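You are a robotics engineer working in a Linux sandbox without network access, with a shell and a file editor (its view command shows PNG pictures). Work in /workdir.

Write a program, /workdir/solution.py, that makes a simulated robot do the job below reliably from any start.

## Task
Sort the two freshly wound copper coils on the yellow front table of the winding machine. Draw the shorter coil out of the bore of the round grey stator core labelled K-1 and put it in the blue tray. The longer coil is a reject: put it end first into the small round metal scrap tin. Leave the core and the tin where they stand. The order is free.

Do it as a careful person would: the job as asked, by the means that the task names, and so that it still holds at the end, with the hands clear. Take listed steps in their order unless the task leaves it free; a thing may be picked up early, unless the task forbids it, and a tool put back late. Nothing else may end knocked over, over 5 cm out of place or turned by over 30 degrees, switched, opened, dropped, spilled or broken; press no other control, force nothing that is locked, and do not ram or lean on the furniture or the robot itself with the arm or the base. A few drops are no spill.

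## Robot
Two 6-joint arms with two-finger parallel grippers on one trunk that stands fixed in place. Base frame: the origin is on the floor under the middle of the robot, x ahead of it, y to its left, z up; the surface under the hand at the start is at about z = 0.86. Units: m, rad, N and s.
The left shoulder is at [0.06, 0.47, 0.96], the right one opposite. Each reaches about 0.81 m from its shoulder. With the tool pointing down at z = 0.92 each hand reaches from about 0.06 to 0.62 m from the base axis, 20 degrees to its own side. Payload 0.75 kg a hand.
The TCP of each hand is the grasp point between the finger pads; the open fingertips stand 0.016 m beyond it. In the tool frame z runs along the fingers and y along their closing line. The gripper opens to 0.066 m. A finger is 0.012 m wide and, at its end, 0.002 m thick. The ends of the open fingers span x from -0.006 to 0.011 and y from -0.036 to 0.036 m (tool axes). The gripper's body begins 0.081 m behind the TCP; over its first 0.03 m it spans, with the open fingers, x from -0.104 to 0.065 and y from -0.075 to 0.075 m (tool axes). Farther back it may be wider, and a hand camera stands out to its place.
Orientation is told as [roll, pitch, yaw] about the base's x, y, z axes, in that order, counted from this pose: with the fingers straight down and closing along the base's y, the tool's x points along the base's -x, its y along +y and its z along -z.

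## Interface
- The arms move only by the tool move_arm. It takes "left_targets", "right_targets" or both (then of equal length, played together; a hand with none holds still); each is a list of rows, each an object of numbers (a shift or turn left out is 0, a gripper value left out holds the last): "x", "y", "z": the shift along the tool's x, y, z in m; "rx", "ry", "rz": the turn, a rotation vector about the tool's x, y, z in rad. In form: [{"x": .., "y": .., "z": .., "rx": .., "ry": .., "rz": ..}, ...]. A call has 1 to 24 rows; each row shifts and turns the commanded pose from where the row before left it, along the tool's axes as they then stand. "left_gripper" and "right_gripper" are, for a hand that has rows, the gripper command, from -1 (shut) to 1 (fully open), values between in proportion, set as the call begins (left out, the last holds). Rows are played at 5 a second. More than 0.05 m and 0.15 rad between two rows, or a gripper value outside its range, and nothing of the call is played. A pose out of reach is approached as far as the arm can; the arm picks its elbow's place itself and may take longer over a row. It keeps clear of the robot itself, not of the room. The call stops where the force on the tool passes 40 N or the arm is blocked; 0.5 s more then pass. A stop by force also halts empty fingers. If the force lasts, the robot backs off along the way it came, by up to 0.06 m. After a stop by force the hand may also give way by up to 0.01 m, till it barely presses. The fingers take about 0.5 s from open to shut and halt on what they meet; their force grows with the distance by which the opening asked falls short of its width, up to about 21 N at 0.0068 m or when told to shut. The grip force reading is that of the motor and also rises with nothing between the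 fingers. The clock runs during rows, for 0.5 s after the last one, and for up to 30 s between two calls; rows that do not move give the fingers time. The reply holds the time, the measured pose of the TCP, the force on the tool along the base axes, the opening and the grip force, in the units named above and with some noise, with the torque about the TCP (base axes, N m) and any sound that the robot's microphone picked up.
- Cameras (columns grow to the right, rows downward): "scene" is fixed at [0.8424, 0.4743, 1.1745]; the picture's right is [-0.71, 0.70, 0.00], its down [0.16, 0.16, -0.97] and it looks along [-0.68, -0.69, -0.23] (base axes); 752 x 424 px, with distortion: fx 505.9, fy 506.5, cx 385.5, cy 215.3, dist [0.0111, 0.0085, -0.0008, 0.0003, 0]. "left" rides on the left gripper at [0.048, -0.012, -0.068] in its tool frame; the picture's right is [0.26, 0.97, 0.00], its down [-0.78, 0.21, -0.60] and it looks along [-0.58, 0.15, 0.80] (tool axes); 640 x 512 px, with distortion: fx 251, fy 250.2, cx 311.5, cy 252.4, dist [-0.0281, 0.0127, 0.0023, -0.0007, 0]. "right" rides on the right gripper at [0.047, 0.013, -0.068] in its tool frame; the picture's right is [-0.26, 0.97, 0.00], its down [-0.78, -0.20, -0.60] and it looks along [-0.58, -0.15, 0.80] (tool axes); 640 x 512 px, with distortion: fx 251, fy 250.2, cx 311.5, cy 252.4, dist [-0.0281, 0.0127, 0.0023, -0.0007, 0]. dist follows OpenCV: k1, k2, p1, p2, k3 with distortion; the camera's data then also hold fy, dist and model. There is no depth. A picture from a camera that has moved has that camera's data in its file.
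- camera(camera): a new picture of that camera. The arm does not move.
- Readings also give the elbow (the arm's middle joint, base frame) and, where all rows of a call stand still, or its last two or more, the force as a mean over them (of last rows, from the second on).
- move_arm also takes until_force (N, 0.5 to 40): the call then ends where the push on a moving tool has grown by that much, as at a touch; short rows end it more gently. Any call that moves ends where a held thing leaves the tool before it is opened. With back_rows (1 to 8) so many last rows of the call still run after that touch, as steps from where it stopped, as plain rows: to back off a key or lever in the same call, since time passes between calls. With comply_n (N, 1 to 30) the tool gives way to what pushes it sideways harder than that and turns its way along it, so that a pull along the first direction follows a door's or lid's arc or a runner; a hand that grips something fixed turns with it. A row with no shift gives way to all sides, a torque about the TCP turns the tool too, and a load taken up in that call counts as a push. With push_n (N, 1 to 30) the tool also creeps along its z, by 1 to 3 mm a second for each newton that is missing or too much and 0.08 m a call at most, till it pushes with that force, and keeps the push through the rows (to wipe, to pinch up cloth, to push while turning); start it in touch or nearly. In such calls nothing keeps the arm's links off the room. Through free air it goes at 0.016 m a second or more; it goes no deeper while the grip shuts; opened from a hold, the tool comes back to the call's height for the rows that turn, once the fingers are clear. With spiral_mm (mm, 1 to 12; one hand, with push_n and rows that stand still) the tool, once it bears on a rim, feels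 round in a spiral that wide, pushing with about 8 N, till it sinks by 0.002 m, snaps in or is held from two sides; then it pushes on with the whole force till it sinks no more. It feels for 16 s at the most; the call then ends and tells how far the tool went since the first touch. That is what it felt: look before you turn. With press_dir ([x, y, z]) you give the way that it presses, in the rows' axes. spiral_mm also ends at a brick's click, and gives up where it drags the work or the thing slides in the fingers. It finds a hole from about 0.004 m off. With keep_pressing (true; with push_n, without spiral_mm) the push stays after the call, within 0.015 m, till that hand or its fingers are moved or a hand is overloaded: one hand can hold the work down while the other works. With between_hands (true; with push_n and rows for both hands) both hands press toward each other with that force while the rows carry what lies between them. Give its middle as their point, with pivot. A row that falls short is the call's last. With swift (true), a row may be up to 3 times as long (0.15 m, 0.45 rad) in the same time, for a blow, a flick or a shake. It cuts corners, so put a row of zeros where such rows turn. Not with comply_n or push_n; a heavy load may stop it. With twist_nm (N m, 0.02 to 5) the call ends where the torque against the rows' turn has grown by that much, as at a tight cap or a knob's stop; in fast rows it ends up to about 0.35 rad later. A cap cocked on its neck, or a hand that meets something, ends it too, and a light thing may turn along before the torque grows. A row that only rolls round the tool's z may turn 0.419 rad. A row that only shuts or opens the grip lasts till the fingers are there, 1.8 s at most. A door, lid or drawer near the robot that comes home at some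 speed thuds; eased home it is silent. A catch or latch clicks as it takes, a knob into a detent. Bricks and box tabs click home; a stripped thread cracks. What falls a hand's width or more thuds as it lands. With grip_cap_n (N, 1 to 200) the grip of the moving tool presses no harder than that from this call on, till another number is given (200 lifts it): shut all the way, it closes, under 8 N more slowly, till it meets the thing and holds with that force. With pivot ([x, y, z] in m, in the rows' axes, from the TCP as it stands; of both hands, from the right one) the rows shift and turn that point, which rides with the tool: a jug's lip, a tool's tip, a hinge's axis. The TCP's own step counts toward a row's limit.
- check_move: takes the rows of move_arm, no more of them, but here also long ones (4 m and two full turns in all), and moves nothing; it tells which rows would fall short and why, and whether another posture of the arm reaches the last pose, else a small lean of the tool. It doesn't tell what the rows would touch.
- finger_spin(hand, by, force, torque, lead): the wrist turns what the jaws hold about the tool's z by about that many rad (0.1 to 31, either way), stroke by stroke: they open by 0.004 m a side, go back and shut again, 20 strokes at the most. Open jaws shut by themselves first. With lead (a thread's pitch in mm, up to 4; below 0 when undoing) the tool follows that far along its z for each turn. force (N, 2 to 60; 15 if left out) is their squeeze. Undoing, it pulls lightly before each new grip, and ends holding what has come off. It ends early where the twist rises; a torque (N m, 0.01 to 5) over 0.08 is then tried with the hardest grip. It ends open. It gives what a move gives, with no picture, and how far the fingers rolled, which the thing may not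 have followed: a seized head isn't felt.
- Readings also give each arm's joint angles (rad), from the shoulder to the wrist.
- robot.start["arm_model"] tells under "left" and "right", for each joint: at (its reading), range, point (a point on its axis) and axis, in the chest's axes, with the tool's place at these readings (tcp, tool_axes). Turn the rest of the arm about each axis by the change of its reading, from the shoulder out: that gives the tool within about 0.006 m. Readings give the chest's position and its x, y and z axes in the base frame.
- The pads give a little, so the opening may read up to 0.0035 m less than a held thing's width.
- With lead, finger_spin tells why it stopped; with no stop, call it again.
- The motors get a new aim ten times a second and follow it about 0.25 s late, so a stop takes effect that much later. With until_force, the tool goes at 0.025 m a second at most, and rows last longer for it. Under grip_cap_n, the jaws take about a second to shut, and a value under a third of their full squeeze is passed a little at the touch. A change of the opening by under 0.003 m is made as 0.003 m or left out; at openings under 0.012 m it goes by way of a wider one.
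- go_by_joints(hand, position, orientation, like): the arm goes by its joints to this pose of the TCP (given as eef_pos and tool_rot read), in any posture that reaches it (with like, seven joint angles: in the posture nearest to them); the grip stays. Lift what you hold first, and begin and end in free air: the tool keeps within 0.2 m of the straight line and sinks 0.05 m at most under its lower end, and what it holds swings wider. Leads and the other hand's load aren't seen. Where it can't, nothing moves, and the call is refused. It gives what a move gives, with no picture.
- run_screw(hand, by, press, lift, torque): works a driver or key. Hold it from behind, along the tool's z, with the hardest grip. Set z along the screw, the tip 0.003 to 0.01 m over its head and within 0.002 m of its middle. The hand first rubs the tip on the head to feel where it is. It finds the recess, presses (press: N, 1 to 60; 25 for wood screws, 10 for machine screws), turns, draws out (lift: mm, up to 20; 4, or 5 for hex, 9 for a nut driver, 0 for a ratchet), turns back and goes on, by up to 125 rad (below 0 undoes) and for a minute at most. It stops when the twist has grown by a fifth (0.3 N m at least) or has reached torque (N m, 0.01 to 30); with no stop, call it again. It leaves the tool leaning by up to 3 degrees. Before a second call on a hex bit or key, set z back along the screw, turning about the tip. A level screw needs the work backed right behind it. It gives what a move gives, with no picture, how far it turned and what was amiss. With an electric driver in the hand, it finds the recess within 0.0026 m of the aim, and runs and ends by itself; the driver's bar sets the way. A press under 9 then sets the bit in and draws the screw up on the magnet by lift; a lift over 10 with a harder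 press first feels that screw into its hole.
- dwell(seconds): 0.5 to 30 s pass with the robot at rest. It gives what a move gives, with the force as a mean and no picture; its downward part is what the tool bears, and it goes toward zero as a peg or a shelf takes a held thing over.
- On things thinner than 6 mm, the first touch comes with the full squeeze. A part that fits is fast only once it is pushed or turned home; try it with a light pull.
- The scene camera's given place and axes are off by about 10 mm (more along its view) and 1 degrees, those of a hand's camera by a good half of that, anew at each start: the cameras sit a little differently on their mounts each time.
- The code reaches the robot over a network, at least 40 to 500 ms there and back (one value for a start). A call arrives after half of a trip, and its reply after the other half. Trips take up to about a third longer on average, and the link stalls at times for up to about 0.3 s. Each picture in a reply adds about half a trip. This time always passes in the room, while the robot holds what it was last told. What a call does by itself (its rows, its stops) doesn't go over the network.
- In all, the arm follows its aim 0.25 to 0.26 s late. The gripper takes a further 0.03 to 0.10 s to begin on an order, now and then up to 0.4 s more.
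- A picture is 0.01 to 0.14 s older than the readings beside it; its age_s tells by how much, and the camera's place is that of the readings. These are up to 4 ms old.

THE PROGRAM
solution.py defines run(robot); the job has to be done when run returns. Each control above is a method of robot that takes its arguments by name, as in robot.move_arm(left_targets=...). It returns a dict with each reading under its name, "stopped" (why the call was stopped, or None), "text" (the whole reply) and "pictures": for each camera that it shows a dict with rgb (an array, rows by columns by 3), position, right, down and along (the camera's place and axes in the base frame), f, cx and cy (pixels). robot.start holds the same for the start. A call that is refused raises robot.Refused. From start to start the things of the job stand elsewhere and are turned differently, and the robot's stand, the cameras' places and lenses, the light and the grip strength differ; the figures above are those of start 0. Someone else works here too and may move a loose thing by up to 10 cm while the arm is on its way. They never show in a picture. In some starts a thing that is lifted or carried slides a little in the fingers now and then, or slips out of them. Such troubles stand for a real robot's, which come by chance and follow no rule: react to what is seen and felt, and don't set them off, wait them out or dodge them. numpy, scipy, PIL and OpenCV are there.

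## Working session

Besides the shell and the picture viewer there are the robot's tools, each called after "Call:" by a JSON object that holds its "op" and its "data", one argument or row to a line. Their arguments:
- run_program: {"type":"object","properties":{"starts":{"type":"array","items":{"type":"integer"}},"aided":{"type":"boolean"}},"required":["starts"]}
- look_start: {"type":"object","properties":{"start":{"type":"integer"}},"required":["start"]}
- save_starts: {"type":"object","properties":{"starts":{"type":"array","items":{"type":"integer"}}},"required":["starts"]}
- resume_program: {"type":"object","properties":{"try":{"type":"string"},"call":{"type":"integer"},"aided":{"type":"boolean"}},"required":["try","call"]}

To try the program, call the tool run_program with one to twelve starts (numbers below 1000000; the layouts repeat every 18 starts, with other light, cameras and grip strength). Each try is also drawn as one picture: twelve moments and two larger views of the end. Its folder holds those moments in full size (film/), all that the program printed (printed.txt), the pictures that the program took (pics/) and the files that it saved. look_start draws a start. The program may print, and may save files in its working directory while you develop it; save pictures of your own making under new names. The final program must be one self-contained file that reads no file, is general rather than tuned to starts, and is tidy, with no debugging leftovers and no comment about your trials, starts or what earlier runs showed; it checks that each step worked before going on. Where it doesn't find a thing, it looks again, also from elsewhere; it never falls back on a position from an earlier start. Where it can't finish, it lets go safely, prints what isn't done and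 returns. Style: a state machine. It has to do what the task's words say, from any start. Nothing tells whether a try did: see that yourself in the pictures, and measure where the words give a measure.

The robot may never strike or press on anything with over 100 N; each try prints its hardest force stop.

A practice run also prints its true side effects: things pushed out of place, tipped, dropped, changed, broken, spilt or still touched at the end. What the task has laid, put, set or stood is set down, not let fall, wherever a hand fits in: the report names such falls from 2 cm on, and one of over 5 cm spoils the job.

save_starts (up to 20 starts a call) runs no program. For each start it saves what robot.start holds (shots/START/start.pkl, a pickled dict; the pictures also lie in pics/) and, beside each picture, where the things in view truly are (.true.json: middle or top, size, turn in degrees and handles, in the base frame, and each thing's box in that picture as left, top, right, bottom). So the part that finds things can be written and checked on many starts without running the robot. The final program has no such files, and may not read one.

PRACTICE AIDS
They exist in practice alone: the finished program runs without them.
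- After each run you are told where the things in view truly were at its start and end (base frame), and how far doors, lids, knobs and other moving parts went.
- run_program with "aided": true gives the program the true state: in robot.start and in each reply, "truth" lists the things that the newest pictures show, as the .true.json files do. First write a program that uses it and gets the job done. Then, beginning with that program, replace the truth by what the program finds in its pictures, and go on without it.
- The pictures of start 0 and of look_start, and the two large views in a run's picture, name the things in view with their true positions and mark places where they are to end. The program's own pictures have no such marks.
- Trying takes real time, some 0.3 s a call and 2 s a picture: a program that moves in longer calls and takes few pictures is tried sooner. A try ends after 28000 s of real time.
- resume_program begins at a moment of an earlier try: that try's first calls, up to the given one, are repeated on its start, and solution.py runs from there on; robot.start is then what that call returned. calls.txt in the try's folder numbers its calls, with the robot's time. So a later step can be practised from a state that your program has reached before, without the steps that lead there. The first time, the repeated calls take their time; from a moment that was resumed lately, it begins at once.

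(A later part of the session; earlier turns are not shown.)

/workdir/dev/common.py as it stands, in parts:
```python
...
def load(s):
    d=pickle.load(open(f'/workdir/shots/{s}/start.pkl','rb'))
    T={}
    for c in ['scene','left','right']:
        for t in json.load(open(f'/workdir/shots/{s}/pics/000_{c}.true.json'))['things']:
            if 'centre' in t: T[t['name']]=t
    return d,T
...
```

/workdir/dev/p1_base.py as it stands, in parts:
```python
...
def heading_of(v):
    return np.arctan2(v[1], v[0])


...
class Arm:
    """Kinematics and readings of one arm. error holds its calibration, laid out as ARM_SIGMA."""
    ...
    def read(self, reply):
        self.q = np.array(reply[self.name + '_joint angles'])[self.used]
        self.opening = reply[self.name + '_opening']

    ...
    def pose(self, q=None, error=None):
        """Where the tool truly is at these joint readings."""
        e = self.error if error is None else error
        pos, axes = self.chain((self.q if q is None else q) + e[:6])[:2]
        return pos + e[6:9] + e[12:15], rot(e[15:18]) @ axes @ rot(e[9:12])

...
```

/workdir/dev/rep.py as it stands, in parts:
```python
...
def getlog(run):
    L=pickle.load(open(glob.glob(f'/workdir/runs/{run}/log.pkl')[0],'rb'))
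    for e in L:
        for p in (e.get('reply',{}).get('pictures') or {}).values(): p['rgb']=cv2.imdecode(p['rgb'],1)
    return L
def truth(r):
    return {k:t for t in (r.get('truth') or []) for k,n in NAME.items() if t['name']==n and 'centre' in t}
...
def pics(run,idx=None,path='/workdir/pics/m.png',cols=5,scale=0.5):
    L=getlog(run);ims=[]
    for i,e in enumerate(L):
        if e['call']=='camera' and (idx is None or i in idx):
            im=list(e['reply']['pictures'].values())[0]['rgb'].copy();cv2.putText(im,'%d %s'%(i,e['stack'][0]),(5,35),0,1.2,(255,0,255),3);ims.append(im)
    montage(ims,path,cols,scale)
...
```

Call:
{"op": "run_program", "data": {
  "starts": [18,19,20,21,22,23,24,25],
  "aided": true
}}

```text
start 18: the program ran to its end; ended at 158 s after 49 calls; force stops 0; side effects: none; picture: runs/010_start18/film.png
truly, at the start (base frame, m): short copper coil middle [0.367, 0.02, 0.892], turned -90.0 degrees; coil tray top [0.52, 0.05, 0.863], turned -92.0 degrees; tall copper coil middle [0.39, -0.229, 0.876], turned -90.0 degrees; scrap tin middle [0.402, -0.147, 0.887], turned -11.0 degrees; bare stator core middle [0.37, 0.02, 0.88], turned -90.0 degrees; start button middle [0.562, -0.385, 0.925], slid to -0.0 (shut 0.0, open 0.005); coil tray middle [0.52, 0.05, 0.874], turned -90.0 degrees; index button middle [0.562, -0.46, 0.925], slid to -0.0 (shut 0.0, open 0.005); station dial middle [0.622, -0.382, 0.926], turned to 0.0 degrees (shut 0.0, open 150.0); turns dial middle [0.622, -0.457, 0.926], turned to 60.0 degrees (shut 0.0, open 120.0); reset button middle [0.562, -0.535, 0.925], slid to -0.0 (shut 0.0, open 0.005); forms switch middle [0.622, -0.532, 0.926], turned to 0.0 degrees (shut 0.0, open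 90.0)
truly, at the end (base frame, m): short copper coil middle [0.52, 0.044, 0.882], turned 20.0 degrees; coil tray top [0.52, 0.05, 0.863], turned -92.0 degrees; tall copper coil middle [0.402, -0.143, 0.898], turned 168.0 degrees; scrap tin middle [0.402, -0.148, 0.887], turned -11.0 degrees; start button middle [0.562, -0.385, 0.925], slid to -0.0 (shut 0.0, open 0.005); bare stator core middle [0.37, 0.02, 0.88], turned -90.0 degrees; index button middle [0.562, -0.46, 0.925], slid to -0.0 (shut 0.0, open 0.005); reset button middle [0.562, -0.535, 0.925], slid to -0.0 (shut 0.0, open 0.005); station dial middle [0.622, -0.382, 0.926], turned to 0.0 degrees (shut 0.0, open 150.0); turns dial middle [0.622, -0.457, 0.926], turned to 60.0 degrees (shut 0.0, open 120.0); air valve middle [0.294, -0.49, 0.675], turned to 90.0 degrees (shut 0.0, open 90.0); coil tray middle [0.52, 0.05, 0.874], turned -90.0 degrees; sponge middle [0.63, 0.25, 0.876]
truly, parts that move: start button slides from 0 (shut) to 5 (open) mm: -0 at the start, -0 to -0 on the way, -0 at the end; index button slides from 0 (shut) to 5 (open) mm: -0 at the start, -0 to -0 on the way, -0 at the end; station dial turns from 0 (shut) to 150 (open) degrees: 0 at the start, 0 to 0 on the way, 0 at the end; turns dial turns from 0 (shut) to 120 (open) degrees: 60 at the start, 60 to 60 on the way, 60 at the end; reset button slides from 0 (shut) to 5 (open) mm: -0 at the start, -0 to -0 on the way, -0 at the end; forms switch turns from 0 (shut) to 90 (open) degrees: 0 at the start, 0 to 0 on the way, 0 at the end; clamps switch turns from 0 (shut) to 90 (open) degrees: 0 at the start, 0 to 0 on the way, 0 at the end; air valve turns from 0 (shut) to 90 (open) degrees: 90 at the start, 90 to 90 on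 the way, 90 at the end

start 19: the program ran to its end; ended at 147 s after 48 calls; force stops 0; side effects: none; picture: runs/010_start19/film.png
truly, at the start (base frame, m): short copper coil middle [0.367, 0.07, 0.892], turned -90.0 degrees; coil tray top [0.52, 0.1, 0.863], turned -92.0 degrees; tall copper coil middle [0.39, -0.179, 0.876], turned -90.0 degrees; scrap tin middle [0.524, -0.098, 0.887], turned -151.0 degrees; bare stator core middle [0.37, 0.07, 0.88], turned -90.0 degrees; coil tray middle [0.52, 0.1, 0.874], turned -90.0 degrees; start button middle [0.562, -0.335, 0.925], slid to -0.0 (shut 0.0, open 0.005); station dial middle [0.622, -0.332, 0.926], turned to 0.0 degrees (shut 0.0, open 150.0)
truly, at the end (base frame, m): short copper coil middle [0.523, 0.094, 0.882], turned 22.0 degrees; coil tray top [0.52, 0.1, 0.863], turned -92.0 degrees; tall copper coil middle [0.523, -0.094, 0.898], turned -175.0 degrees; scrap tin middle [0.524, -0.098, 0.887], turned -151.0 degrees; bare stator core middle [0.37, 0.07, 0.88], turned -90.0 degrees; coil tray middle [0.52, 0.1, 0.874], turned -90.0 degrees; sponge middle [0.63, 0.3, 0.876]
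truly, parts that move: start button slides from 0 (shut) to 5 (open) mm: -0 at the start, -0 to -0 on the way, -0 at the end; station dial turns from 0 (shut) to 150 (open) degrees: 0 at the start, 0 to 0 on the way, 0 at the end; turns dial turns from 0 (shut) to 120 (open) degrees: 60 at the start, 60 to 60 on the way, 60 at the end; air valve turns from 0 (shut) to 90 (open) degrees: 90 at the start, 90 to 90 on the way, 90 at the end

start 20: the program ran to its end; ended at 292 s after 94 calls; force stops 0; side effects: none; picture: runs/010_start20/film.png
truly, at the start (base frame, m): short copper coil middle [0.367, 0.12, 0.892], turned -90.0 degrees; coil tray top [0.52, 0.15, 0.863], turned -92.0 degrees; tall copper coil middle [0.39, -0.129, 0.876], turned -90.0 degrees; scrap tin middle [0.371, -0.025, 0.887], turned -109.0 degrees; bare stator core middle [0.37, 0.12, 0.88], turned -90.0 degrees; coil tray middle [0.52, 0.15, 0.874], turned -90.0 degrees; start button middle [0.562, -0.285, 0.925], slid to -0.0 (shut 0.0, open 0.005); station dial middle [0.622, -0.282, 0.926], turned to 0.0 degrees (shut 0.0, open 150.0); index button middle [0.562, -0.36, 0.925], slid to -0.0 (shut 0.0, open 0.005)
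truly, at the end (base frame, m): short copper coil middle [0.517, 0.149, 0.88], turned 80.0 degrees; coil tray top [0.52, 0.15, 0.863], turned -92.0 degrees; tall copper coil middle [0.368, -0.042, 0.898], turned 176.0 degrees; scrap tin middle [0.367, -0.047, 0.887], turned -112.0 degrees; bare stator core middle [0.37, 0.12, 0.88], turned -90.0 degrees; coil tray middle [0.52, 0.15, 0.874], turned -90.0 degrees
truly, parts that move: start button slides from 0 (shut) to 5 (open) mm: -0 at the start, -0 to -0 on the way, -0 at the end; station dial turns from 0 (shut) to 150 (open) degrees: 0 at the start, 0 to 0 on the way, 0 at the end; index button slides from 0 (shut) to 5 (open) mm: -0 at the start, -0 to -0 on the way, -0 at the end; turns dial turns from 0 (shut) to 120 (open) degrees: 60 at the start, 60 to 60 on the way, 60 at the end; air valve turns from 0 (shut) to 90 (open) degrees: 90 at the start, 90 to 90 on the way, 90 at the end; emergency stop slides from 0 (shut) to 9 (open) mm: 0 at the start, 0 to 0 on the way, 0 at the end; reset button slides from 0 (shut) to 5 (open) mm: -0 at the start, -0 to -0 on the way, -0 at the end
carry: stopped in row 10 (left hand): the held thing left the tool; the commanded pose is now the measured one
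grasp: the long coil is not between the fingers

start 21: the program ran to its end; ended at 176 s after 52 calls; force stops 0; side effects: none; picture: runs/010_start21/film.png
truly, at the start (base frame, m): short copper coil middle [0.317, 0.07, 0.892], turned -90.0 degrees; coil tray top [0.47, 0.1, 0.863], turned -92.0 degrees; tall copper coil middle [0.34, -0.179, 0.876], turned -90.0 degrees; scrap tin middle [0.341, -0.071, 0.887], turned 119.0 degrees; bare stator core middle [0.32, 0.07, 0.88], turned -90.0 degrees; coil tray middle [0.47, 0.1, 0.874], turned -90.0 degrees; start button middle [0.512, -0.335, 0.925], slid to -0.0 (shut 0.0, open 0.005); station dial middle [0.572, -0.332, 0.926], turned to 0.0 degrees (shut 0.0, open 150.0); sponge middle [0.58, 0.3, 0.876]
truly, at the end (base frame, m): short copper coil middle [0.474, 0.102, 0.882], turned 20.0 degrees; coil tray top [0.47, 0.1, 0.863], turned -92.0 degrees; tall copper coil middle [0.341, -0.066, 0.898], turned 167.0 degrees; scrap tin middle [0.341, -0.071, 0.887], turned 119.0 degrees; bare stator core middle [0.32, 0.07, 0.88], turned -90.0 degrees; coil tray middle [0.47, 0.1, 0.874], turned -90.0 degrees; sponge middle [0.58, 0.3, 0.876]
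truly, parts that move: start button slides from 0 (shut) to 5 (open) mm: -0 at the start, -0 to -0 on the way, -0 at the end; station dial turns from 0 (shut) to 150 (open) degrees: 0 at the start, 0 to 0 on the way, 0 at the end; reset button slides from 0 (shut) to 5 (open) mm: -0 at the start, -0 to -0 on the way, -0 at the end; clamps switch turns from 0 (shut) to 90 (open) degrees: 0 at the start, 0 to 0 on the way, 0 at the end; index button slides from 0 (shut) to 5 (open) mm: -0 at the start, -0 to -0 on the way, -0 at the end; turns dial turns from 0 (shut) to 120 (open) degrees: 60 at the start, 60 to 60 on the way, 60 at the end

start 22: the program ran to its end; ended at 161 s after 52 calls; force stops 0; side effects: none; picture: runs/010_start22/film.png
truly, at the start (base frame, m): short copper coil middle [0.367, 0.07, 0.892], turned -90.0 degrees; coil tray top [0.52, 0.1, 0.863], turned -92.0 degrees; tall copper coil middle [0.39, -0.179, 0.876], turned -90.0 degrees; scrap tin middle [0.517, -0.117, 0.887], turned 51.0 degrees; bare stator core middle [0.37, 0.07, 0.88], turned -90.0 degrees; coil tray middle [0.52, 0.1, 0.874], turned -90.0 degrees; start button middle [0.562, -0.335, 0.925], slid to -0.0 (shut 0.0, open 0.005); index button middle [0.562, -0.41, 0.925], slid to -0.0 (shut 0.0, open 0.005); station dial middle [0.622, -0.332, 0.926], turned to 0.0 degrees (shut 0.0, open 150.0); turns dial middle [0.622, -0.407, 0.926], turned to 60.0 degrees (shut 0.0, open 120.0); reset button middle [0.562, -0.485, 0.925], slid to -0.0 (shut 0.0, open 0.005)
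truly, at the end (base frame, m): short copper coil middle [0.518, 0.097, 0.882], turned 20.0 degrees; coil tray top [0.52, 0.1, 0.863], turned -92.0 degrees; tall copper coil middle [0.518, -0.114, 0.898], turned 173.0 degrees; scrap tin middle [0.517, -0.118, 0.887], turned 51.0 degrees; bare stator core middle [0.37, 0.07, 0.88], turned -90.0 degrees; start button middle [0.562, -0.335, 0.925], slid to -0.0 (shut 0.0, open 0.005); index button middle [0.562, -0.41, 0.925], slid to -0.0 (shut 0.0, open 0.005); reset button middle [0.562, -0.485, 0.925], slid to -0.0 (shut 0.0, open 0.005); coil tray middle [0.52, 0.1, 0.874], turned -90.0 degrees; station dial middle [0.622, -0.332, 0.926], turned to 0.0 degrees (shut 0.0, open 150.0); turns dial middle [0.622, -0.407, 0.926], turned to 60.0 degrees (shut 0.0, open 120.0); air valve middle [0.294, -0.44, 0.675], turned to 90.0 degrees (shut 0.0, open 90.0); sponge middle [0.63, 0.3, 0.876]; forms switch middle [0.622, -0.482, 0.926], turned to 0.0 degrees (shut 0.0, open 90.0)
truly, parts that move: start button slides from 0 (shut) to 5 (open) mm: -0 at the start, -0 to -0 on the way, -0 at the end; index button slides from 0 (shut) to 5 (open) mm: -0 at the start, -0 to -0 on the way, -0 at the end; station dial turns from 0 (shut) to 150 (open) degrees: 0 at the start, 0 to 0 on the way, 0 at the end; turns dial turns from 0 (shut) to 120 (open) degrees: 60 at the start, 60 to 60 on the way, 60 at the end; reset button slides from 0 (shut) to 5 (open) mm: -0 at the start, -0 to -0 on the way, -0 at the end; air valve turns from 0 (shut) to 90 (open) degrees: 90 at the start, 90 to 90 on the way, 90 at the end; forms switch turns from 0 (shut) to 90 (open) degrees: 0 at the start, 0 to 0 on the way, 0 at the end; clamps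 switch turns from 0 (shut) to 90 (open) degrees: 0 at the start, 0 to 0 on the way, 0 at the end

start 23: the program ran to its end; ended at 224 s after 59 calls; force stops 0; side effects: none; picture: runs/010_start23/film.png
truly, at the start (base frame, m): short copper coil middle [0.317, 0.07, 0.892], turned -90.0 degrees; coil tray top [0.47, 0.1, 0.863], turned -92.0 degrees; tall copper coil middle [0.34, -0.179, 0.876], turned -90.0 degrees; scrap tin middle [0.259, -0.064, 0.887], turned -5.0 degrees; bare stator core middle [0.32, 0.07, 0.88], turned -90.0 degrees; coil tray middle [0.47, 0.1, 0.874], turned -90.0 degrees; start button middle [0.512, -0.335, 0.925], slid to -0.0 (shut 0.0, open 0.005); station dial middle [0.572, -0.332, 0.926], turned to 0.0 degrees (shut 0.0, open 150.0); index button middle [0.512, -0.41, 0.925], slid to -0.0 (shut 0.0, open 0.005); sponge middle [0.58, 0.3, 0.876]
truly, at the end (base frame, m): short copper coil middle [0.47, 0.103, 0.882], turned 170.0 degrees; coil tray top [0.47, 0.1, 0.863], turned -92.0 degrees; tall copper coil middle [0.259, -0.06, 0.898], turned 176.0 degrees; scrap tin middle [0.259, -0.065, 0.887], turned -5.0 degrees; start button middle [0.512, -0.335, 0.925], slid to -0.0 (shut 0.0, open 0.005); index button middle [0.512, -0.41, 0.925], slid to -0.0 (shut 0.0, open 0.005); bare stator core middle [0.32, 0.07, 0.88], turned -90.0 degrees; reset button middle [0.512, -0.485, 0.925], slid to -0.0 (shut 0.0, open 0.005); station dial middle [0.572, -0.332, 0.926], turned to 0.0 degrees (shut 0.0, open 150.0); turns dial middle [0.572, -0.407, 0.926], turned to 60.0 degrees (shut 0.0, open 120.0); coil tray middle [0.47, 0.1, 0.874], turned -90.0 degrees; forms switch middle [0.572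, -0.482, 0.926], turned to 0.0 degrees (shut 0.0, open 90.0); sponge middle [0.58, 0.3, 0.876]; emergency stop middle [0.51, -0.615, 0.949], slid to 0.0 (shut 0.0, open 0.009); clamps switch middle [0.572, -0.557, 0.926], turned to 0.0 degrees (shut 0.0, open 90.0)
truly, parts that move: start button slides from 0 (shut) to 5 (open) mm: -0 at the start, -0 to -0 on the way, -0 at the end; station dial turns from 0 (shut) to 150 (open) degrees: 0 at the start, 0 to 0 on the way, 0 at the end; index button slides from 0 (shut) to 5 (open) mm: -0 at the start, -0 to -0 on the way, -0 at the end; reset button slides from 0 (shut) to 5 (open) mm: -0 at the start, -0 to -0 on the way, -0 at the end; turns dial turns from 0 (shut) to 120 (open) degrees: 60 at the start, 60 to 60 on the way, 60 at the end; forms switch turns from 0 (shut) to 90 (open) degrees: 0 at the start, 0 to 0 on the way, 0 at the end; emergency stop slides from 0 (shut) to 9 (open) mm: 0 at the start, 0 to 0 on the way, 0 at the end; clamps switch turns from 0 (shut) to 90 (open) degrees: 0 at the start, 0 to 0 on the way, 0 at the end

start 24: the program ran to its end; ended at 152 s after 51 calls; force stops 0; side effects: none; picture: runs/010_start24/film.png
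truly, at the start (base frame, m): short copper coil middle [0.417, 0.12, 0.892], turned -90.0 degrees; coil tray top [0.572, 0.17, 0.863], turned -91.0 degrees; tall copper coil middle [0.44, -0.129, 0.876], turned -90.0 degrees; scrap tin middle [0.424, -0.007, 0.887], turned -94.0 degrees; bare stator core middle [0.42, 0.12, 0.88], turned -90.0 degrees; coil tray middle [0.572, 0.17, 0.874], turned -89.0 degrees; start button middle [0.612, -0.285, 0.925], slid to -0.0 (shut 0.0, open 0.005)
truly, at the end (base frame, m): short copper coil middle [0.576, 0.16, 0.882], turned 21.0 degrees; coil tray top [0.572, 0.17, 0.863], turned -91.0 degrees; tall copper coil middle [0.421, -0.002, 0.899], turned -105.0 degrees; scrap tin middle [0.425, -0.007, 0.887], turned -94.0 degrees; bare stator core middle [0.42, 0.12, 0.88], turned -90.0 degrees; index button middle [0.612, -0.36, 0.925], slid to -0.0 (shut 0.0, open 0.005); start button middle [0.612, -0.285, 0.925], slid to -0.0 (shut 0.0, open 0.005); reset button middle [0.612, -0.435, 0.925], slid to -0.0 (shut 0.0, open 0.005); air valve middle [0.344, -0.39, 0.675], turned to 90.0 degrees (shut 0.0, open 90.0); coil tray middle [0.572, 0.17, 0.874], turned -89.0 degrees
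truly, parts that move: start button slides from 0 (shut) to 5 (open) mm: -0 at the start, -0 to -0 on the way, -0 at the end; index button slides from 0 (shut) to 5 (open) mm: -0 at the start, -0 to -0 on the way, -0 at the end; reset button slides from 0 (shut) to 5 (open) mm: -0 at the start, -0 to -0 on the way, -0 at the end; air valve turns from 0 (shut) to 90 (open) degrees: 90 at the start, 90 to 90 on the way, 90 at the end; station dial turns from 0 (shut) to 150 (open) degrees: 0 at the start, 0 to 0 on the way, 0 at the end; turns dial turns from 0 (shut) to 120 (open) degrees: 60 at the start, 60 to 60 on the way, 60 at the end; forms switch turns from 0 (shut) to 90 (open) degrees: 0 at the start, 0 to 0 on the way, 0 at the end; clamps switch turns from 0 (shut) to 90 (open) degrees: 0 at the start, 0 to 0 on the way, 0 at the end

start 25: the program ran to its end; ended at 244 s after 85 calls; force stops 0; side effects: none; picture: runs/010_start25/film.png
truly, at the start (base frame, m): short copper coil middle [0.417, 0.02, 0.892], turned -90.0 degrees; coil tray top [0.566, 0.077, 0.863], turned -91.0 degrees; tall copper coil middle [0.44, -0.229, 0.876], turned -90.0 degrees; scrap tin middle [0.539, -0.149, 0.887], turned -93.0 degrees; bare stator core middle [0.42, 0.02, 0.88], turned -90.0 degrees; coil tray middle [0.566, 0.077, 0.874], turned -89.0 degrees; start button middle [0.612, -0.385, 0.925], slid to -0.0 (shut 0.0, open 0.005)
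truly, at the end (base frame, m): short copper coil middle [0.568, 0.086, 0.88], turned 36.0 degrees; coil tray top [0.566, 0.077, 0.863], turned -91.0 degrees; tall copper coil middle [0.539, -0.145, 0.898], turned -176.0 degrees; scrap tin middle [0.539, -0.15, 0.887], turned -93.0 degrees; bare stator core middle [0.42, 0.019, 0.88], turned -90.0 degrees; start button middle [0.612, -0.385, 0.925], slid to -0.0 (shut 0.0, open 0.005); index button middle [0.612, -0.46, 0.925], slid to -0.0 (shut 0.0, open 0.005)
truly, parts that move: start button slides from 0 (shut) to 5 (open) mm: -0 at the start, -0 to -0 on the way, -0 at the end; index button slides from 0 (shut) to 5 (open) mm: -0 at the start, -0 to -0 on the way, -0 at the end; station dial turns from 0 (shut) to 150 (open) degrees: 0 at the start, 0 to 0 on the way, 0 at the end; turns dial turns from 0 (shut) to 120 (open) degrees: 60 at the start, 60 to 60 on the way, 60 at the end; reset button slides from 0 (shut) to 5 (open) mm: -0 at the start, -0 to -0 on the way, -0 at the end; forms switch turns from 0 (shut) to 90 (open) degrees: 0 at the start, 0 to 0 on the way, 0 at the end
lift: stopped in row 6 (left hand): the held thing left the tool; the commanded pose is now the measured one
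lift: stopped in row 6 (left hand): the held thing left the tool; the commanded pose is now the measured one
```

```bash
cd /workdir/dev && python rep.py 010_start25 5 52 | cut -c1-170 | grep -v -e let_go -e travel -e search
```

```text
7 approach/look/picture l   SEE core[-11.9   0.5] tin[-15.2   0.3] short:core[-12.6   0.7  -2.2]-2/-76
8 approach/close_in/straight l 5 p [392.5  21.6 949.7] F [ 0.2 -2.6  6.4] o 65.9  
9 approach/look/picture l   SEE core[-10.9   0.1] tin[-14.2  -1.2] short:core[-11.7   0.3  -2.2]-4/-76
10 grasp/straight/follow l 6 p [393.1  23.3 916. ] F [-0.2 -2.1  6.1] o 65.9   c [-5.2 -0.3 27. ] ang -25 -90.0 15
11 grasp/look/picture l   SEE core[-11.4  -0.2] short:core[-12.   -0.   -2.3]-2/-76
12 grasp/grip/call l 4 p [394.8  24.3 914.7] F [-2.3  4.8  3. ] o 33.6   c [-4. -1. 25.] ang -29 -96.0 11
14 lift/straight/follow l 10 p [391.2  26.3 951.1] F [ 1.3 -0.8  0.6] o 0.0 stopped in row 6 (left hand): the held thing left the tool; the commanded pose is now the meas
20 approach/look/picture l   SEE core[-11.3   1. ] tin[-14.1   0.2] short:core[-12.7  -0.   -2.1]-30/-75
21 approach/close_in/straight l 5 p [394.2  27.9 952.7] F [ 0.1 -1.5  6.8] o 65.9  
22 approach/look/picture l   SEE core[-11.6   1.1] short:core[-12.9  -0.   -2.2]-29/-76
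23 grasp/straight/follow l 7 p [393.6  28.9 918. ] F [ 1.  -2.1  4.5] o 65.9   c [-6.  -1.5 28.9] ang -27 -105.0 13
24 grasp/look/picture l   SEE core[-11.8   1.3] short:core[-13.1   0.1  -2.2]-29/-76
25 grasp/grip/call l 4 p [392.9  28.9 916.8] F [-1.2 -0.5  4.5] o 34.6   c [-4.8 -1.9 28.3] ang -27 -105.0 13
27 lift/straight/follow l 10 p [390.7  32.4 961.7] F [0.8 0.2 1.8] o 0.0 stopped in row 6 (left hand): the held thing left the tool; the commanded pose is now the measure
34 approach/look/picture l   SEE core[-12.4   0.6] tin[-14.    1.2] short:core[ -9.5  -1.3 -10.4]-107/-78
35 approach/close_in/straight l 5 p [412.1  34.3 950.5] F [ 2.1 -1.   6.4] o 65.6  
36 approach/look/picture l   SEE core[-12.4   0.7] short:core[ -9.1  -1.4 -10.4]-113/-78
37 grasp/straight/follow l 6 p [411.6  33.3 916.4] F [1.2 1.8 5.7] o 65.6   c [-3.1  3.5 18.9] ang -7 -67.0 33
38 grasp/look/picture l   SEE core[-11.7   1. ] short:core[ -8.3  -1.3 -10.5]-118/-78
39 grasp/grip/call l 4 p [410.4  32.2 914.6] F [-8.7  6.7  3.7] o 43.5   c [-3.1  3.1 16.4] ang -6 -67.0 34
41 lift/straight/follow l 10 p [412.7  36.9 980. ] F [ 1.5 -2.5 -7.6] o 43.5   c [-4.3  3.6 16.1] ang -6 -67.0 34
42 lift/look/picture l   SEE core[-12.    0.4] held [-9.  -0.  25.1] -29
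45 carry/look_for_goal/look l   SEE tray[-11.6  -2.1] held [-9.  -0.  25.1] -29
46 set_down/straight/follow l 12 p [550.2 100.5 893.6] F [1.7 0.7 5.3] o 43.2   c [-1.7  2.8 17.1] ang -21 -169.0 71
50 inspect/look_at/look_from l 22 p [ 515.3   73.7 1020.5] F [-14.   15.7  -5. ] o 65.9  
51 inspect/look_at/look_from l   SEE core[-11.5  -0.1] tin[-13.6   0.6] tray[-11.5  -1.9] short:tray[-13.5  -1.8   1. ]-70/0
```

View /workdir/pics/m.png

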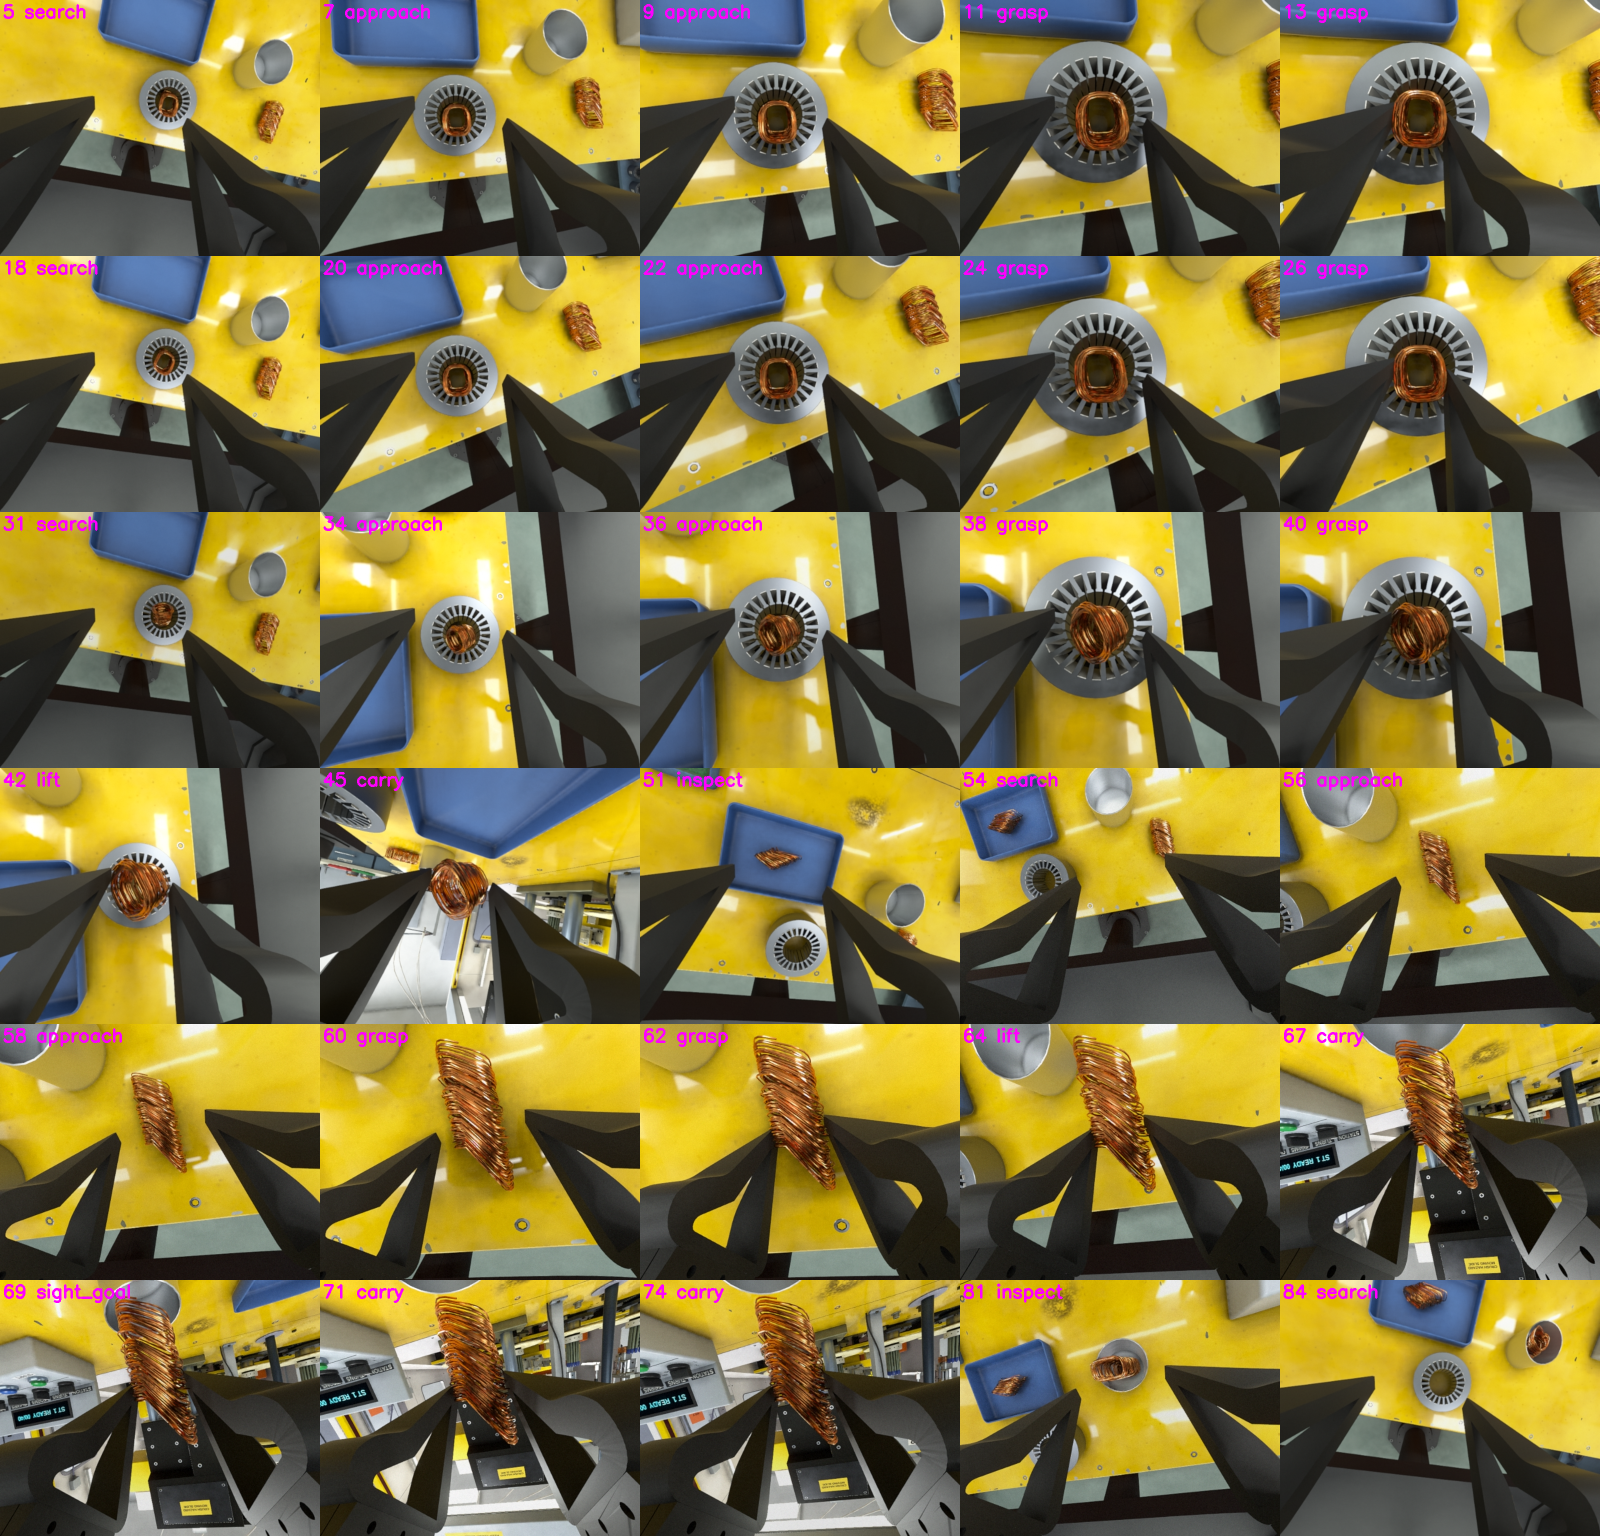

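```bash
cd /workdir/dev && cat > t_short.py <<'E'
import os,sys
from rep import *
np.set_printoptions(precision=0,suppress=True)
for run in sorted(os.listdir('../runs')):
    if not os.path.exists(f'../runs/{run}/log.pkl') or run[:3]<(sys.argv[1] if len(sys.argv)>1 else '007'): continue
    L=pickle.load(open(f'../runs/{run}/log.pkl','rb'));arms={h:Arm(h,L[0]['reply']) for h in ('left','right')};G=np.zeros(3);line=[]
    for i,e in enumerate(L):
        r=e.get('reply',{});T=truth(r)
        for h,seen,pos,axes,places,coils in e.get('seen',[]):
            if 'core' in seen and 'core' in T: G=np.r_[places['core'][:2]-T['core']['centre'][:2],0]
        if e['call']=='move_arm' and r and e['name']=='short' and 'short' in T:
            h='left' if 'left_targets' in e['args'] else 'right';A=arms[h];A.read(r);A.error=e['error'][h];p,R=A.pose()
            st=e['stack'];c=((np.array(T['short']['centre'])+G-p)@R*1e3)
            if st[0]=='grasp' and e['args'].get(h+'_gripper')==-1:
                if line: print(*line)
                line=[run[:3]+'_'+run[9:],'hd %4.0f z %.0f o %.1f g %.0f'%(np.degrees(heading_of(R[:,2])),p[2]*1e3,A.opening*1e3,r[h+'_grasp_force']),c,'t%d'%T['short']['tilt']]
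            elif st[0] in('lift','_faulty','carry') and line: line+=[st[0][:2],'LOST' if r['stopped'] else c[::2]]+(['t%d'%T['short']['tilt']] if st[0]!='carry' else [])
    print(*line)
E
python t_short.py
```

```text
Traceback (most recent call last):
  File "/workdir/dev/t_short.py", line 6, in <module>
    L=pickle.load(open(f'../runs/{run}/log.pkl','rb'));arms={h:Arm(h,L[0]['reply']) for h in ('left','right')};G=np.zeros(3);line=[]
                                                               ~~~^^^^^^^^^^^^^^^^^
  File "/workdir/dev/final.py", line 311, in __init__
    view = View(start['pictures'][name])
  File "/workdir/dev/final.py", line 184, in __init__
    hue, sat, self.value = cv2.split(cv2.cvtColor(rgb, cv2.COLOR_RGB2HSV))
                                     ~~~~~~~~~~~~^^^^^^^^^^^^^^^^^^^^^^^^
cv2.error: OpenCV(4.12.0) /io/opencv/modules/imgproc/src/color.simd_helpers.hpp:92: error: (-15:Bad number of channels) in function 'cv::impl::{anonymous}::CvtHelper<VScn, VDcn, VDepth, sizePolicy>::CvtHelper(cv::InputArray, cv::OutputArray, int) [with VScn = cv::impl::{anonymous}::Set<3, 4>; VDcn = cv::impl::{anonymous}::Set<3>; VDepth = cv::impl::{anonymous}::Set<0, 5>; cv::impl::{anonymous}::SizePolicy sizePolicy = cv::impl::<unnamed>::NONE; cv::InputArray = const cv::_InputArray&; cv::OutputArray = const cv::_OutputArray&]'
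> Invalid number of channels in input image:
>     'VScn::contains(scn)'
> where
>     'scn' is 1
```

```bash
cd /workdir/dev && sed -i "s|L=pickle.load(open(f'../runs/{run}/log.pkl','rb'));arms|L=getlog(run);arms|" t_short.py && python t_short.py
```

```text
007_4 hd   -0 z 915 o 32.1 g 33 [-4.  0. 27.] t14 li [-4. 27.] t14 ca [-4. 28.] ca [-2. 26.] ca [-4. 27.]
007_5 hd   -0 z 916 o 32.0 g 34 [-4.  1. 28.] t15 li [-4. 27.] t15 ca [-2. 29.] ca [-1. 28.] ca [-5. 27.]
007_6 hd   -0 z 914 o 32.1 g 32 [-3.  0. 26.] t15 li [-3. 27.] t15 ca [-1. 28.] ca [ 2. 26.] ca [-1. 26.]
007_7 hd  -15 z 915 o 34.5 g 33 [-2. -1. 26.] t13 li LOST t51
007_7 hd  -15 z 915 o 31.9 g 32 [-11.   1.  13.] t50 li [-11.  14.] t50 ca [-8. 15.] ca [-4. 15.] ca [-9. 14.] ca [-11.  13.] ca [-10.  11.] ca [-4. 17.] ca [-11.  14.] ca [-11.  13.]
007_8 hd    0 z 915 o 31.9 g 28 [-4.  1. 27.] t15 li [-4. 28.] t14 ca [-1. 28.] ca [ 2. 25.] ca [ 1. 25.]
007_9 hd   -0 z 916 o 32.3 g 23 [-6.  1. 27.] t14 li [-6. 28.] t14 ca [-4. 28.] ca [-0. 26.] ca [-3. 26.]
008_1 hd    0 z 915 o 33.0 g 32 [-4. -0. 26.] t10 li [-3. 25.] t10 ca [-1. 26.] ca [ 3. 23.]
008_10 hd   -0 z 915 o 32.1 g 26 [-6.  1. 26.] t14 li [-6. 25.] t14 ca [-5. 28.] ca [-4. 27.]
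008_11 hd    0 z 915 o 32.5 g 21 [-3.  1. 26.] t13 li [-2. 26.] t13 ca [-2. 28.] ca [ 1. 27.]
008_12 hd    0 z 916 o 31.9 g 34 [-6.  1. 26.] t15 li [-6. 27.] t15 ca [-4. 26.] ca [-1. 25.]
008_13 hd   -0 z 916 o 32.3 g 26 [-6.  0. 26.] t15 li [-6. 26.] t14 ca [-3. 27.] ca [-0. 25.]
008_14 hd   -0 z 915 o 32.0 g 31 [-4.  1. 27.] t14 li [-20.  36.] t6 ca [-15.  42.] ca [-9. 42.] ca LOST
008_14 hd  -86 z 880 o 32.1 g 31 [0. 2. 5.] t46 li [-1.  5.] t45 ca [-4.  5.]
008_15 hd   -0 z 914 o 31.9 g 33 [-4.  0. 26.] t15 li [-4. 26.] t15 ca [-2. 28.] ca [-0. 26.]
008_7 hd  -15 z 914 o 34.2 g 33 [-5. -1. 26.] t15 li [-4. 27.] t15 ca [-4. 33.] ca [ 6. 38.] ca [-3. 31.] ca [ 4. 40.]
009_14 hd   -1 z 915 o 32.2 g 31 [-4.  0. 27.] t15 _f [-2. 27.] t15 ca [ 1. 32.] ca [ 8. 33.] ca [ 1. 25.]
009_16 hd   -1 z 916 o 32.0 g 33 [-4.  0. 27.] t14 _f [-5. 27.] t14 ca [-2. 29.] ca [ 1. 26.] ca [-1. 26.]
009_17 hd -165 z 916 o 33.5 g 33 [-20.  -2.  17.] t15 _f [-20.  18.] t15 ca [-19.  17.] ca [-19.  17.] ca [-18.  18.]
009_4 hd   -0 z 916 o 32.1 g 33 [-4.  0. 27.] t14 _f [-5. 27.] t14 ca [-2. 28.] ca [ 0. 25.] ca [-2. 26.]
009_6 hd   -0 z 916 o 31.9 g 33 [-5. -1. 27.] t15 _f [-5. 27.] t14 ca [-1. 27.] ca [ 2. 26.] ca [-1. 24.]
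009_7 hd  -15 z 915 o 34.5 g 33 [-4. -1. 27.] t15 _f [-4. 28.] t15 ca [-4. 33.] ca [ 6. 37.] ca [-3. 30.]
010_18 hd   -0 z 918 o 32.0 g 31 [-6. -1. 29.] t15 li [-5. 29.] t14 ca [-4. 31.] ca [-1. 30.]
010_19 hd    0 z 915 o 32.4 g 22 [-4.  2. 26.] t14 li [-4. 26.] t14 ca [-0. 28.] ca [ 3. 24.]
010_20 hd   -0 z 914 o 32.0 g 33 [-4.  0. 26.] t14 li [-15.  36.] t5 ca LOST
010_20 hd  -76 z 878 o 35.8 g 33 [ 0. -0.  1.] t90 li [-6.  8.] t116 ca [-6.  9.] ca [-5. 10.] ca [-5. 11.]
010_21 hd   -0 z 916 o 32.0 g 30 [-7. -0. 26.] t14 li [-6. 27.] t14 ca [-5. 26.] ca [-4. 25.]
010_22 hd   -0 z 917 o 32.0 g 28 [-6. -0. 27.] t15 li [-7. 28.] t15 ca [-3. 27.] ca [-2. 25.]
010_23 hd  180 z 916 o 31.9 g 33 [-12.  -1.  21.] t14 li [-13.  22.] t14 ca [-11.  22.] ca [-9. 20.] ca [-9. 21.]
010_24 hd   -0 z 915 o 31.9 g 33 [-5.  1. 25.] t15 li [-4. 26.] t14 ca [-2. 29.] ca [-0. 26.]
010_25 hd  -15 z 915 o 33.6 g 25 [-4. -1. 25.] t11 li LOST t13
010_25 hd  -30 z 917 o 34.6 g 25 [-5. -2. 28.] t13 li LOST t33
010_25 hd -105 z 915 o 43.5 g 25 [-3.  3. 16.] t34 li [-4. 16.] t34 ca [-1. 15.] ca [ 3. 16.]
```

```bash
cd /workdir/dev && python - <<'E'
from rep import *
L=getlog('010_start20');last={}
for i,e in enumerate(L):
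    T=truth(e.get('reply',{}))
    for n in ('tin','long','short'):
        if n in T and T[n]['centre']!=last.get(n) and (n=='tin' or (n=='long' and i<76) or (n=='short' and i<20)): last[n]=T[n]['centre'];print(i,e.get('stack',[])[:2],n,last[n],T[n]['yaw'],T[n]['tilt'])
pics('010_start20',[i for i,e in enumerate(L) if e['call']=='camera' and 11<=i<=75],cols=5,scale=.5)
E
python rep.py 010_start20 12 76 | cut -c1-170 | grep -v -e let_go -e inspect.*travel -e search.*travel > /tmp/o.txt; python - <<'E'
import sys;sys.path.insert(0,'/workdir/dev')
from rep import *
L=getlog('010_start20')
pics('010_start20',[i for i,e in enumerate(L) if e['call']=='camera' and 11<=i<=75],cols=5,scale=.5)
E
head -8 /tmp/o.txt; tail -22 /tmp/o.txt
```

```text
0 [] tin [0.371, -0.025, 0.887] -109.0 0
0 [] long [0.39, -0.129, 0.876] -90.0 90
0 [] short [0.367, 0.12, 0.892] -90.0 15
12 ['grasp', 'grip'] short [0.368, 0.121, 0.892] -91.0 14
14 ['lift', 'straight'] short [0.358, 0.121, 0.948] -89.0 5
16 ['carry', 'close_in'] tin [0.37, -0.047, 0.887] -111.0 0
16 ['carry', 'close_in'] short [0.473, -0.009, 0.877] -163.0 90
17 ['recover', 'let_go'] short [0.473, -0.009, 0.876] 18.0 90
53 ['approach', 'close_in'] long [0.452, -0.101, 0.876] -91.0 90
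62 ['grasp', 'straight'] tin [0.369, -0.047, 0.887] -111.0 0
64 ['recover', 'let_go'] tin [0.367, -0.047, 0.887] -112.0 0
74 ['grasp', 'grip'] long [0.453, -0.101, 0.877] 89.0 90
88 ['set_down', 'let_go'] tin [0.367, -0.048, 0.887] -112.0 0
89 ['set_down', 'let_go'] tin [0.367, -0.047, 0.887] -112.0 0
12 grasp/grip/call l 4 p [356.4 120.9 914.4] F [-1.6  3.2  5. ] o 32.0   c [-4.5  0.  25.6] ang -26 -91.0 14
14 lift/straight/follow l 10 p [348.  121.1 985.2] F [ 1.3  0.4 -9.2] o 31.7   c [-15.3   0.3  35.8] ang -35 -89.0 5
15 lift/look/picture l   SEE core[ 2.1 -0.7] tin[ 1.4 -0.3] held [-17.8   0.   39. ] -32
16 carry/close_in/travel l 16 p [ 375.8  140.6 1016.4] F [-2.8  4.6 -3.6] o 0.0 stopped in row 10 (left hand): the held thing left the tool; the commanded pose is now the
19 search/look_from/look l   SEE core[ 1.9 -0.7] tin[ 1.  -0.8] short:table[-1.7  2.7  2. ]-74/0
20 approach/close_in/travel l 17 p [ 403.7   29.3 1006.1] F [-12.1  17.2  -5.9] o 65.9  
21 approach/close_in/travel l 16 p [434.9   6.7 977.2] F [-5.7  8.   0. ] o 65.9  
22 approach/close_in/travel l 16 p [471.2  -7.7 955. ] F [-17.9  17.5  -2.6] o 65.9  
51 search/look_from/look r   SEE core[ 0.7 -3.3] tin[-0.1 -0.6] long:table[-1.3  0.7  2. ]0/0
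52 approach/close_in/travel r 17 p [ 389.7 -135.4  981.7] F [-13.9 -12.8  -5.3] o 65.9  
53 approach/close_in/travel r 16 p [ 401.9 -127.1  955.2] F [-17.  -12.2  -3.7] o 65.9  
54 approach/look/picture r   SEE tin[-0.4 -1.4] long:table[-3.2 -2.6  2. ]0/0
55 approach/close_in/travel r 19 p [ 420.8 -123.6  944. ] F [17.5 17.5  2.4] o 65.9  
56 approach/close_in/travel r 19 p [ 435.7 -103.6  953.4] F [1.5 2.  7.1] o 65.9  
57 approach/look/picture r   SEE tin[-1.1 -2. ] long:table[-4.3 -3.1  2. ]0/0
58 approach/close_in/straight r 5 p [ 434.5 -103.5  913.7] F [1.7 2.9 5.2] o 65.9  
59 approach/look/picture r   SEE long:table[-3.  -3.9  2. ]0/0
60 grasp/straight/follow r 6 p [ 440.6 -100.2  895.8] F [ 0.7 -0.7 15.8] o 65.9   c [-1.3  3.4 22.2] ang 59 -91.0 90
61 grasp/straight/follow r 2 p [ 441.  -101.9  894.7] F [ 7.5  6.3 18.4] o 65.9   c [-1.2  1.6 21.1] ang 59 -91.0 90
62 grasp/straight/follow r 2 p [ 439.9 -102.3  894. ] F [ 2.3 -2.4 16. ] o 65.9   c [ 0.2  1.1 21.1] ang 59 -91.0 90
63 grasp/look/picture r   SEE long:table[-4.1 -5.3  2. ]-1/0
67 search/look_from/look r   SEE core[ 0.3 -5.1] tin[-0.9 -2.3] long:table[-3.3 -3.1  2. ]0/0
68 approach/close_in/travel r 5 p [ 437.6 -102.9  955.9] F [-14.1 -14.7  -4.9] o 65.9  
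69 approach/look/picture r   SEE tin[-0.8 -2.6] long:table[-4.2 -3.3  2. ]0/0
70 approach/close_in/straight r 5 p [ 436.6 -103.8  914.5] F [3.1 2.6 6.6] o 65.9  
71 approach/look/picture r   SEE long:table[-3.8 -3.   2. ]0/0
72 grasp/straight/follow r 6 p [ 436.3 -104.2  879.3] F [1.7 1.6 6.1] o 65.9   c [14.1 -0.6  5.7] ang 80 -91.0 90
73 grasp/look/picture r   SEE
74 grasp/grip/call r 4 p [ 436.5 -103.9  878.8] F [2.6 3.2 5.9] o 35.8   c [15.1 -0.3  4.4] ang 80 89.0 90
76 lift/straight/follow r 10 p [ 436.7 -102.9  943. ] F [ 0.2  1.3 -8.6] o 35.8   c [15.  -0.2  4.5] ang 81 76.0 90
```

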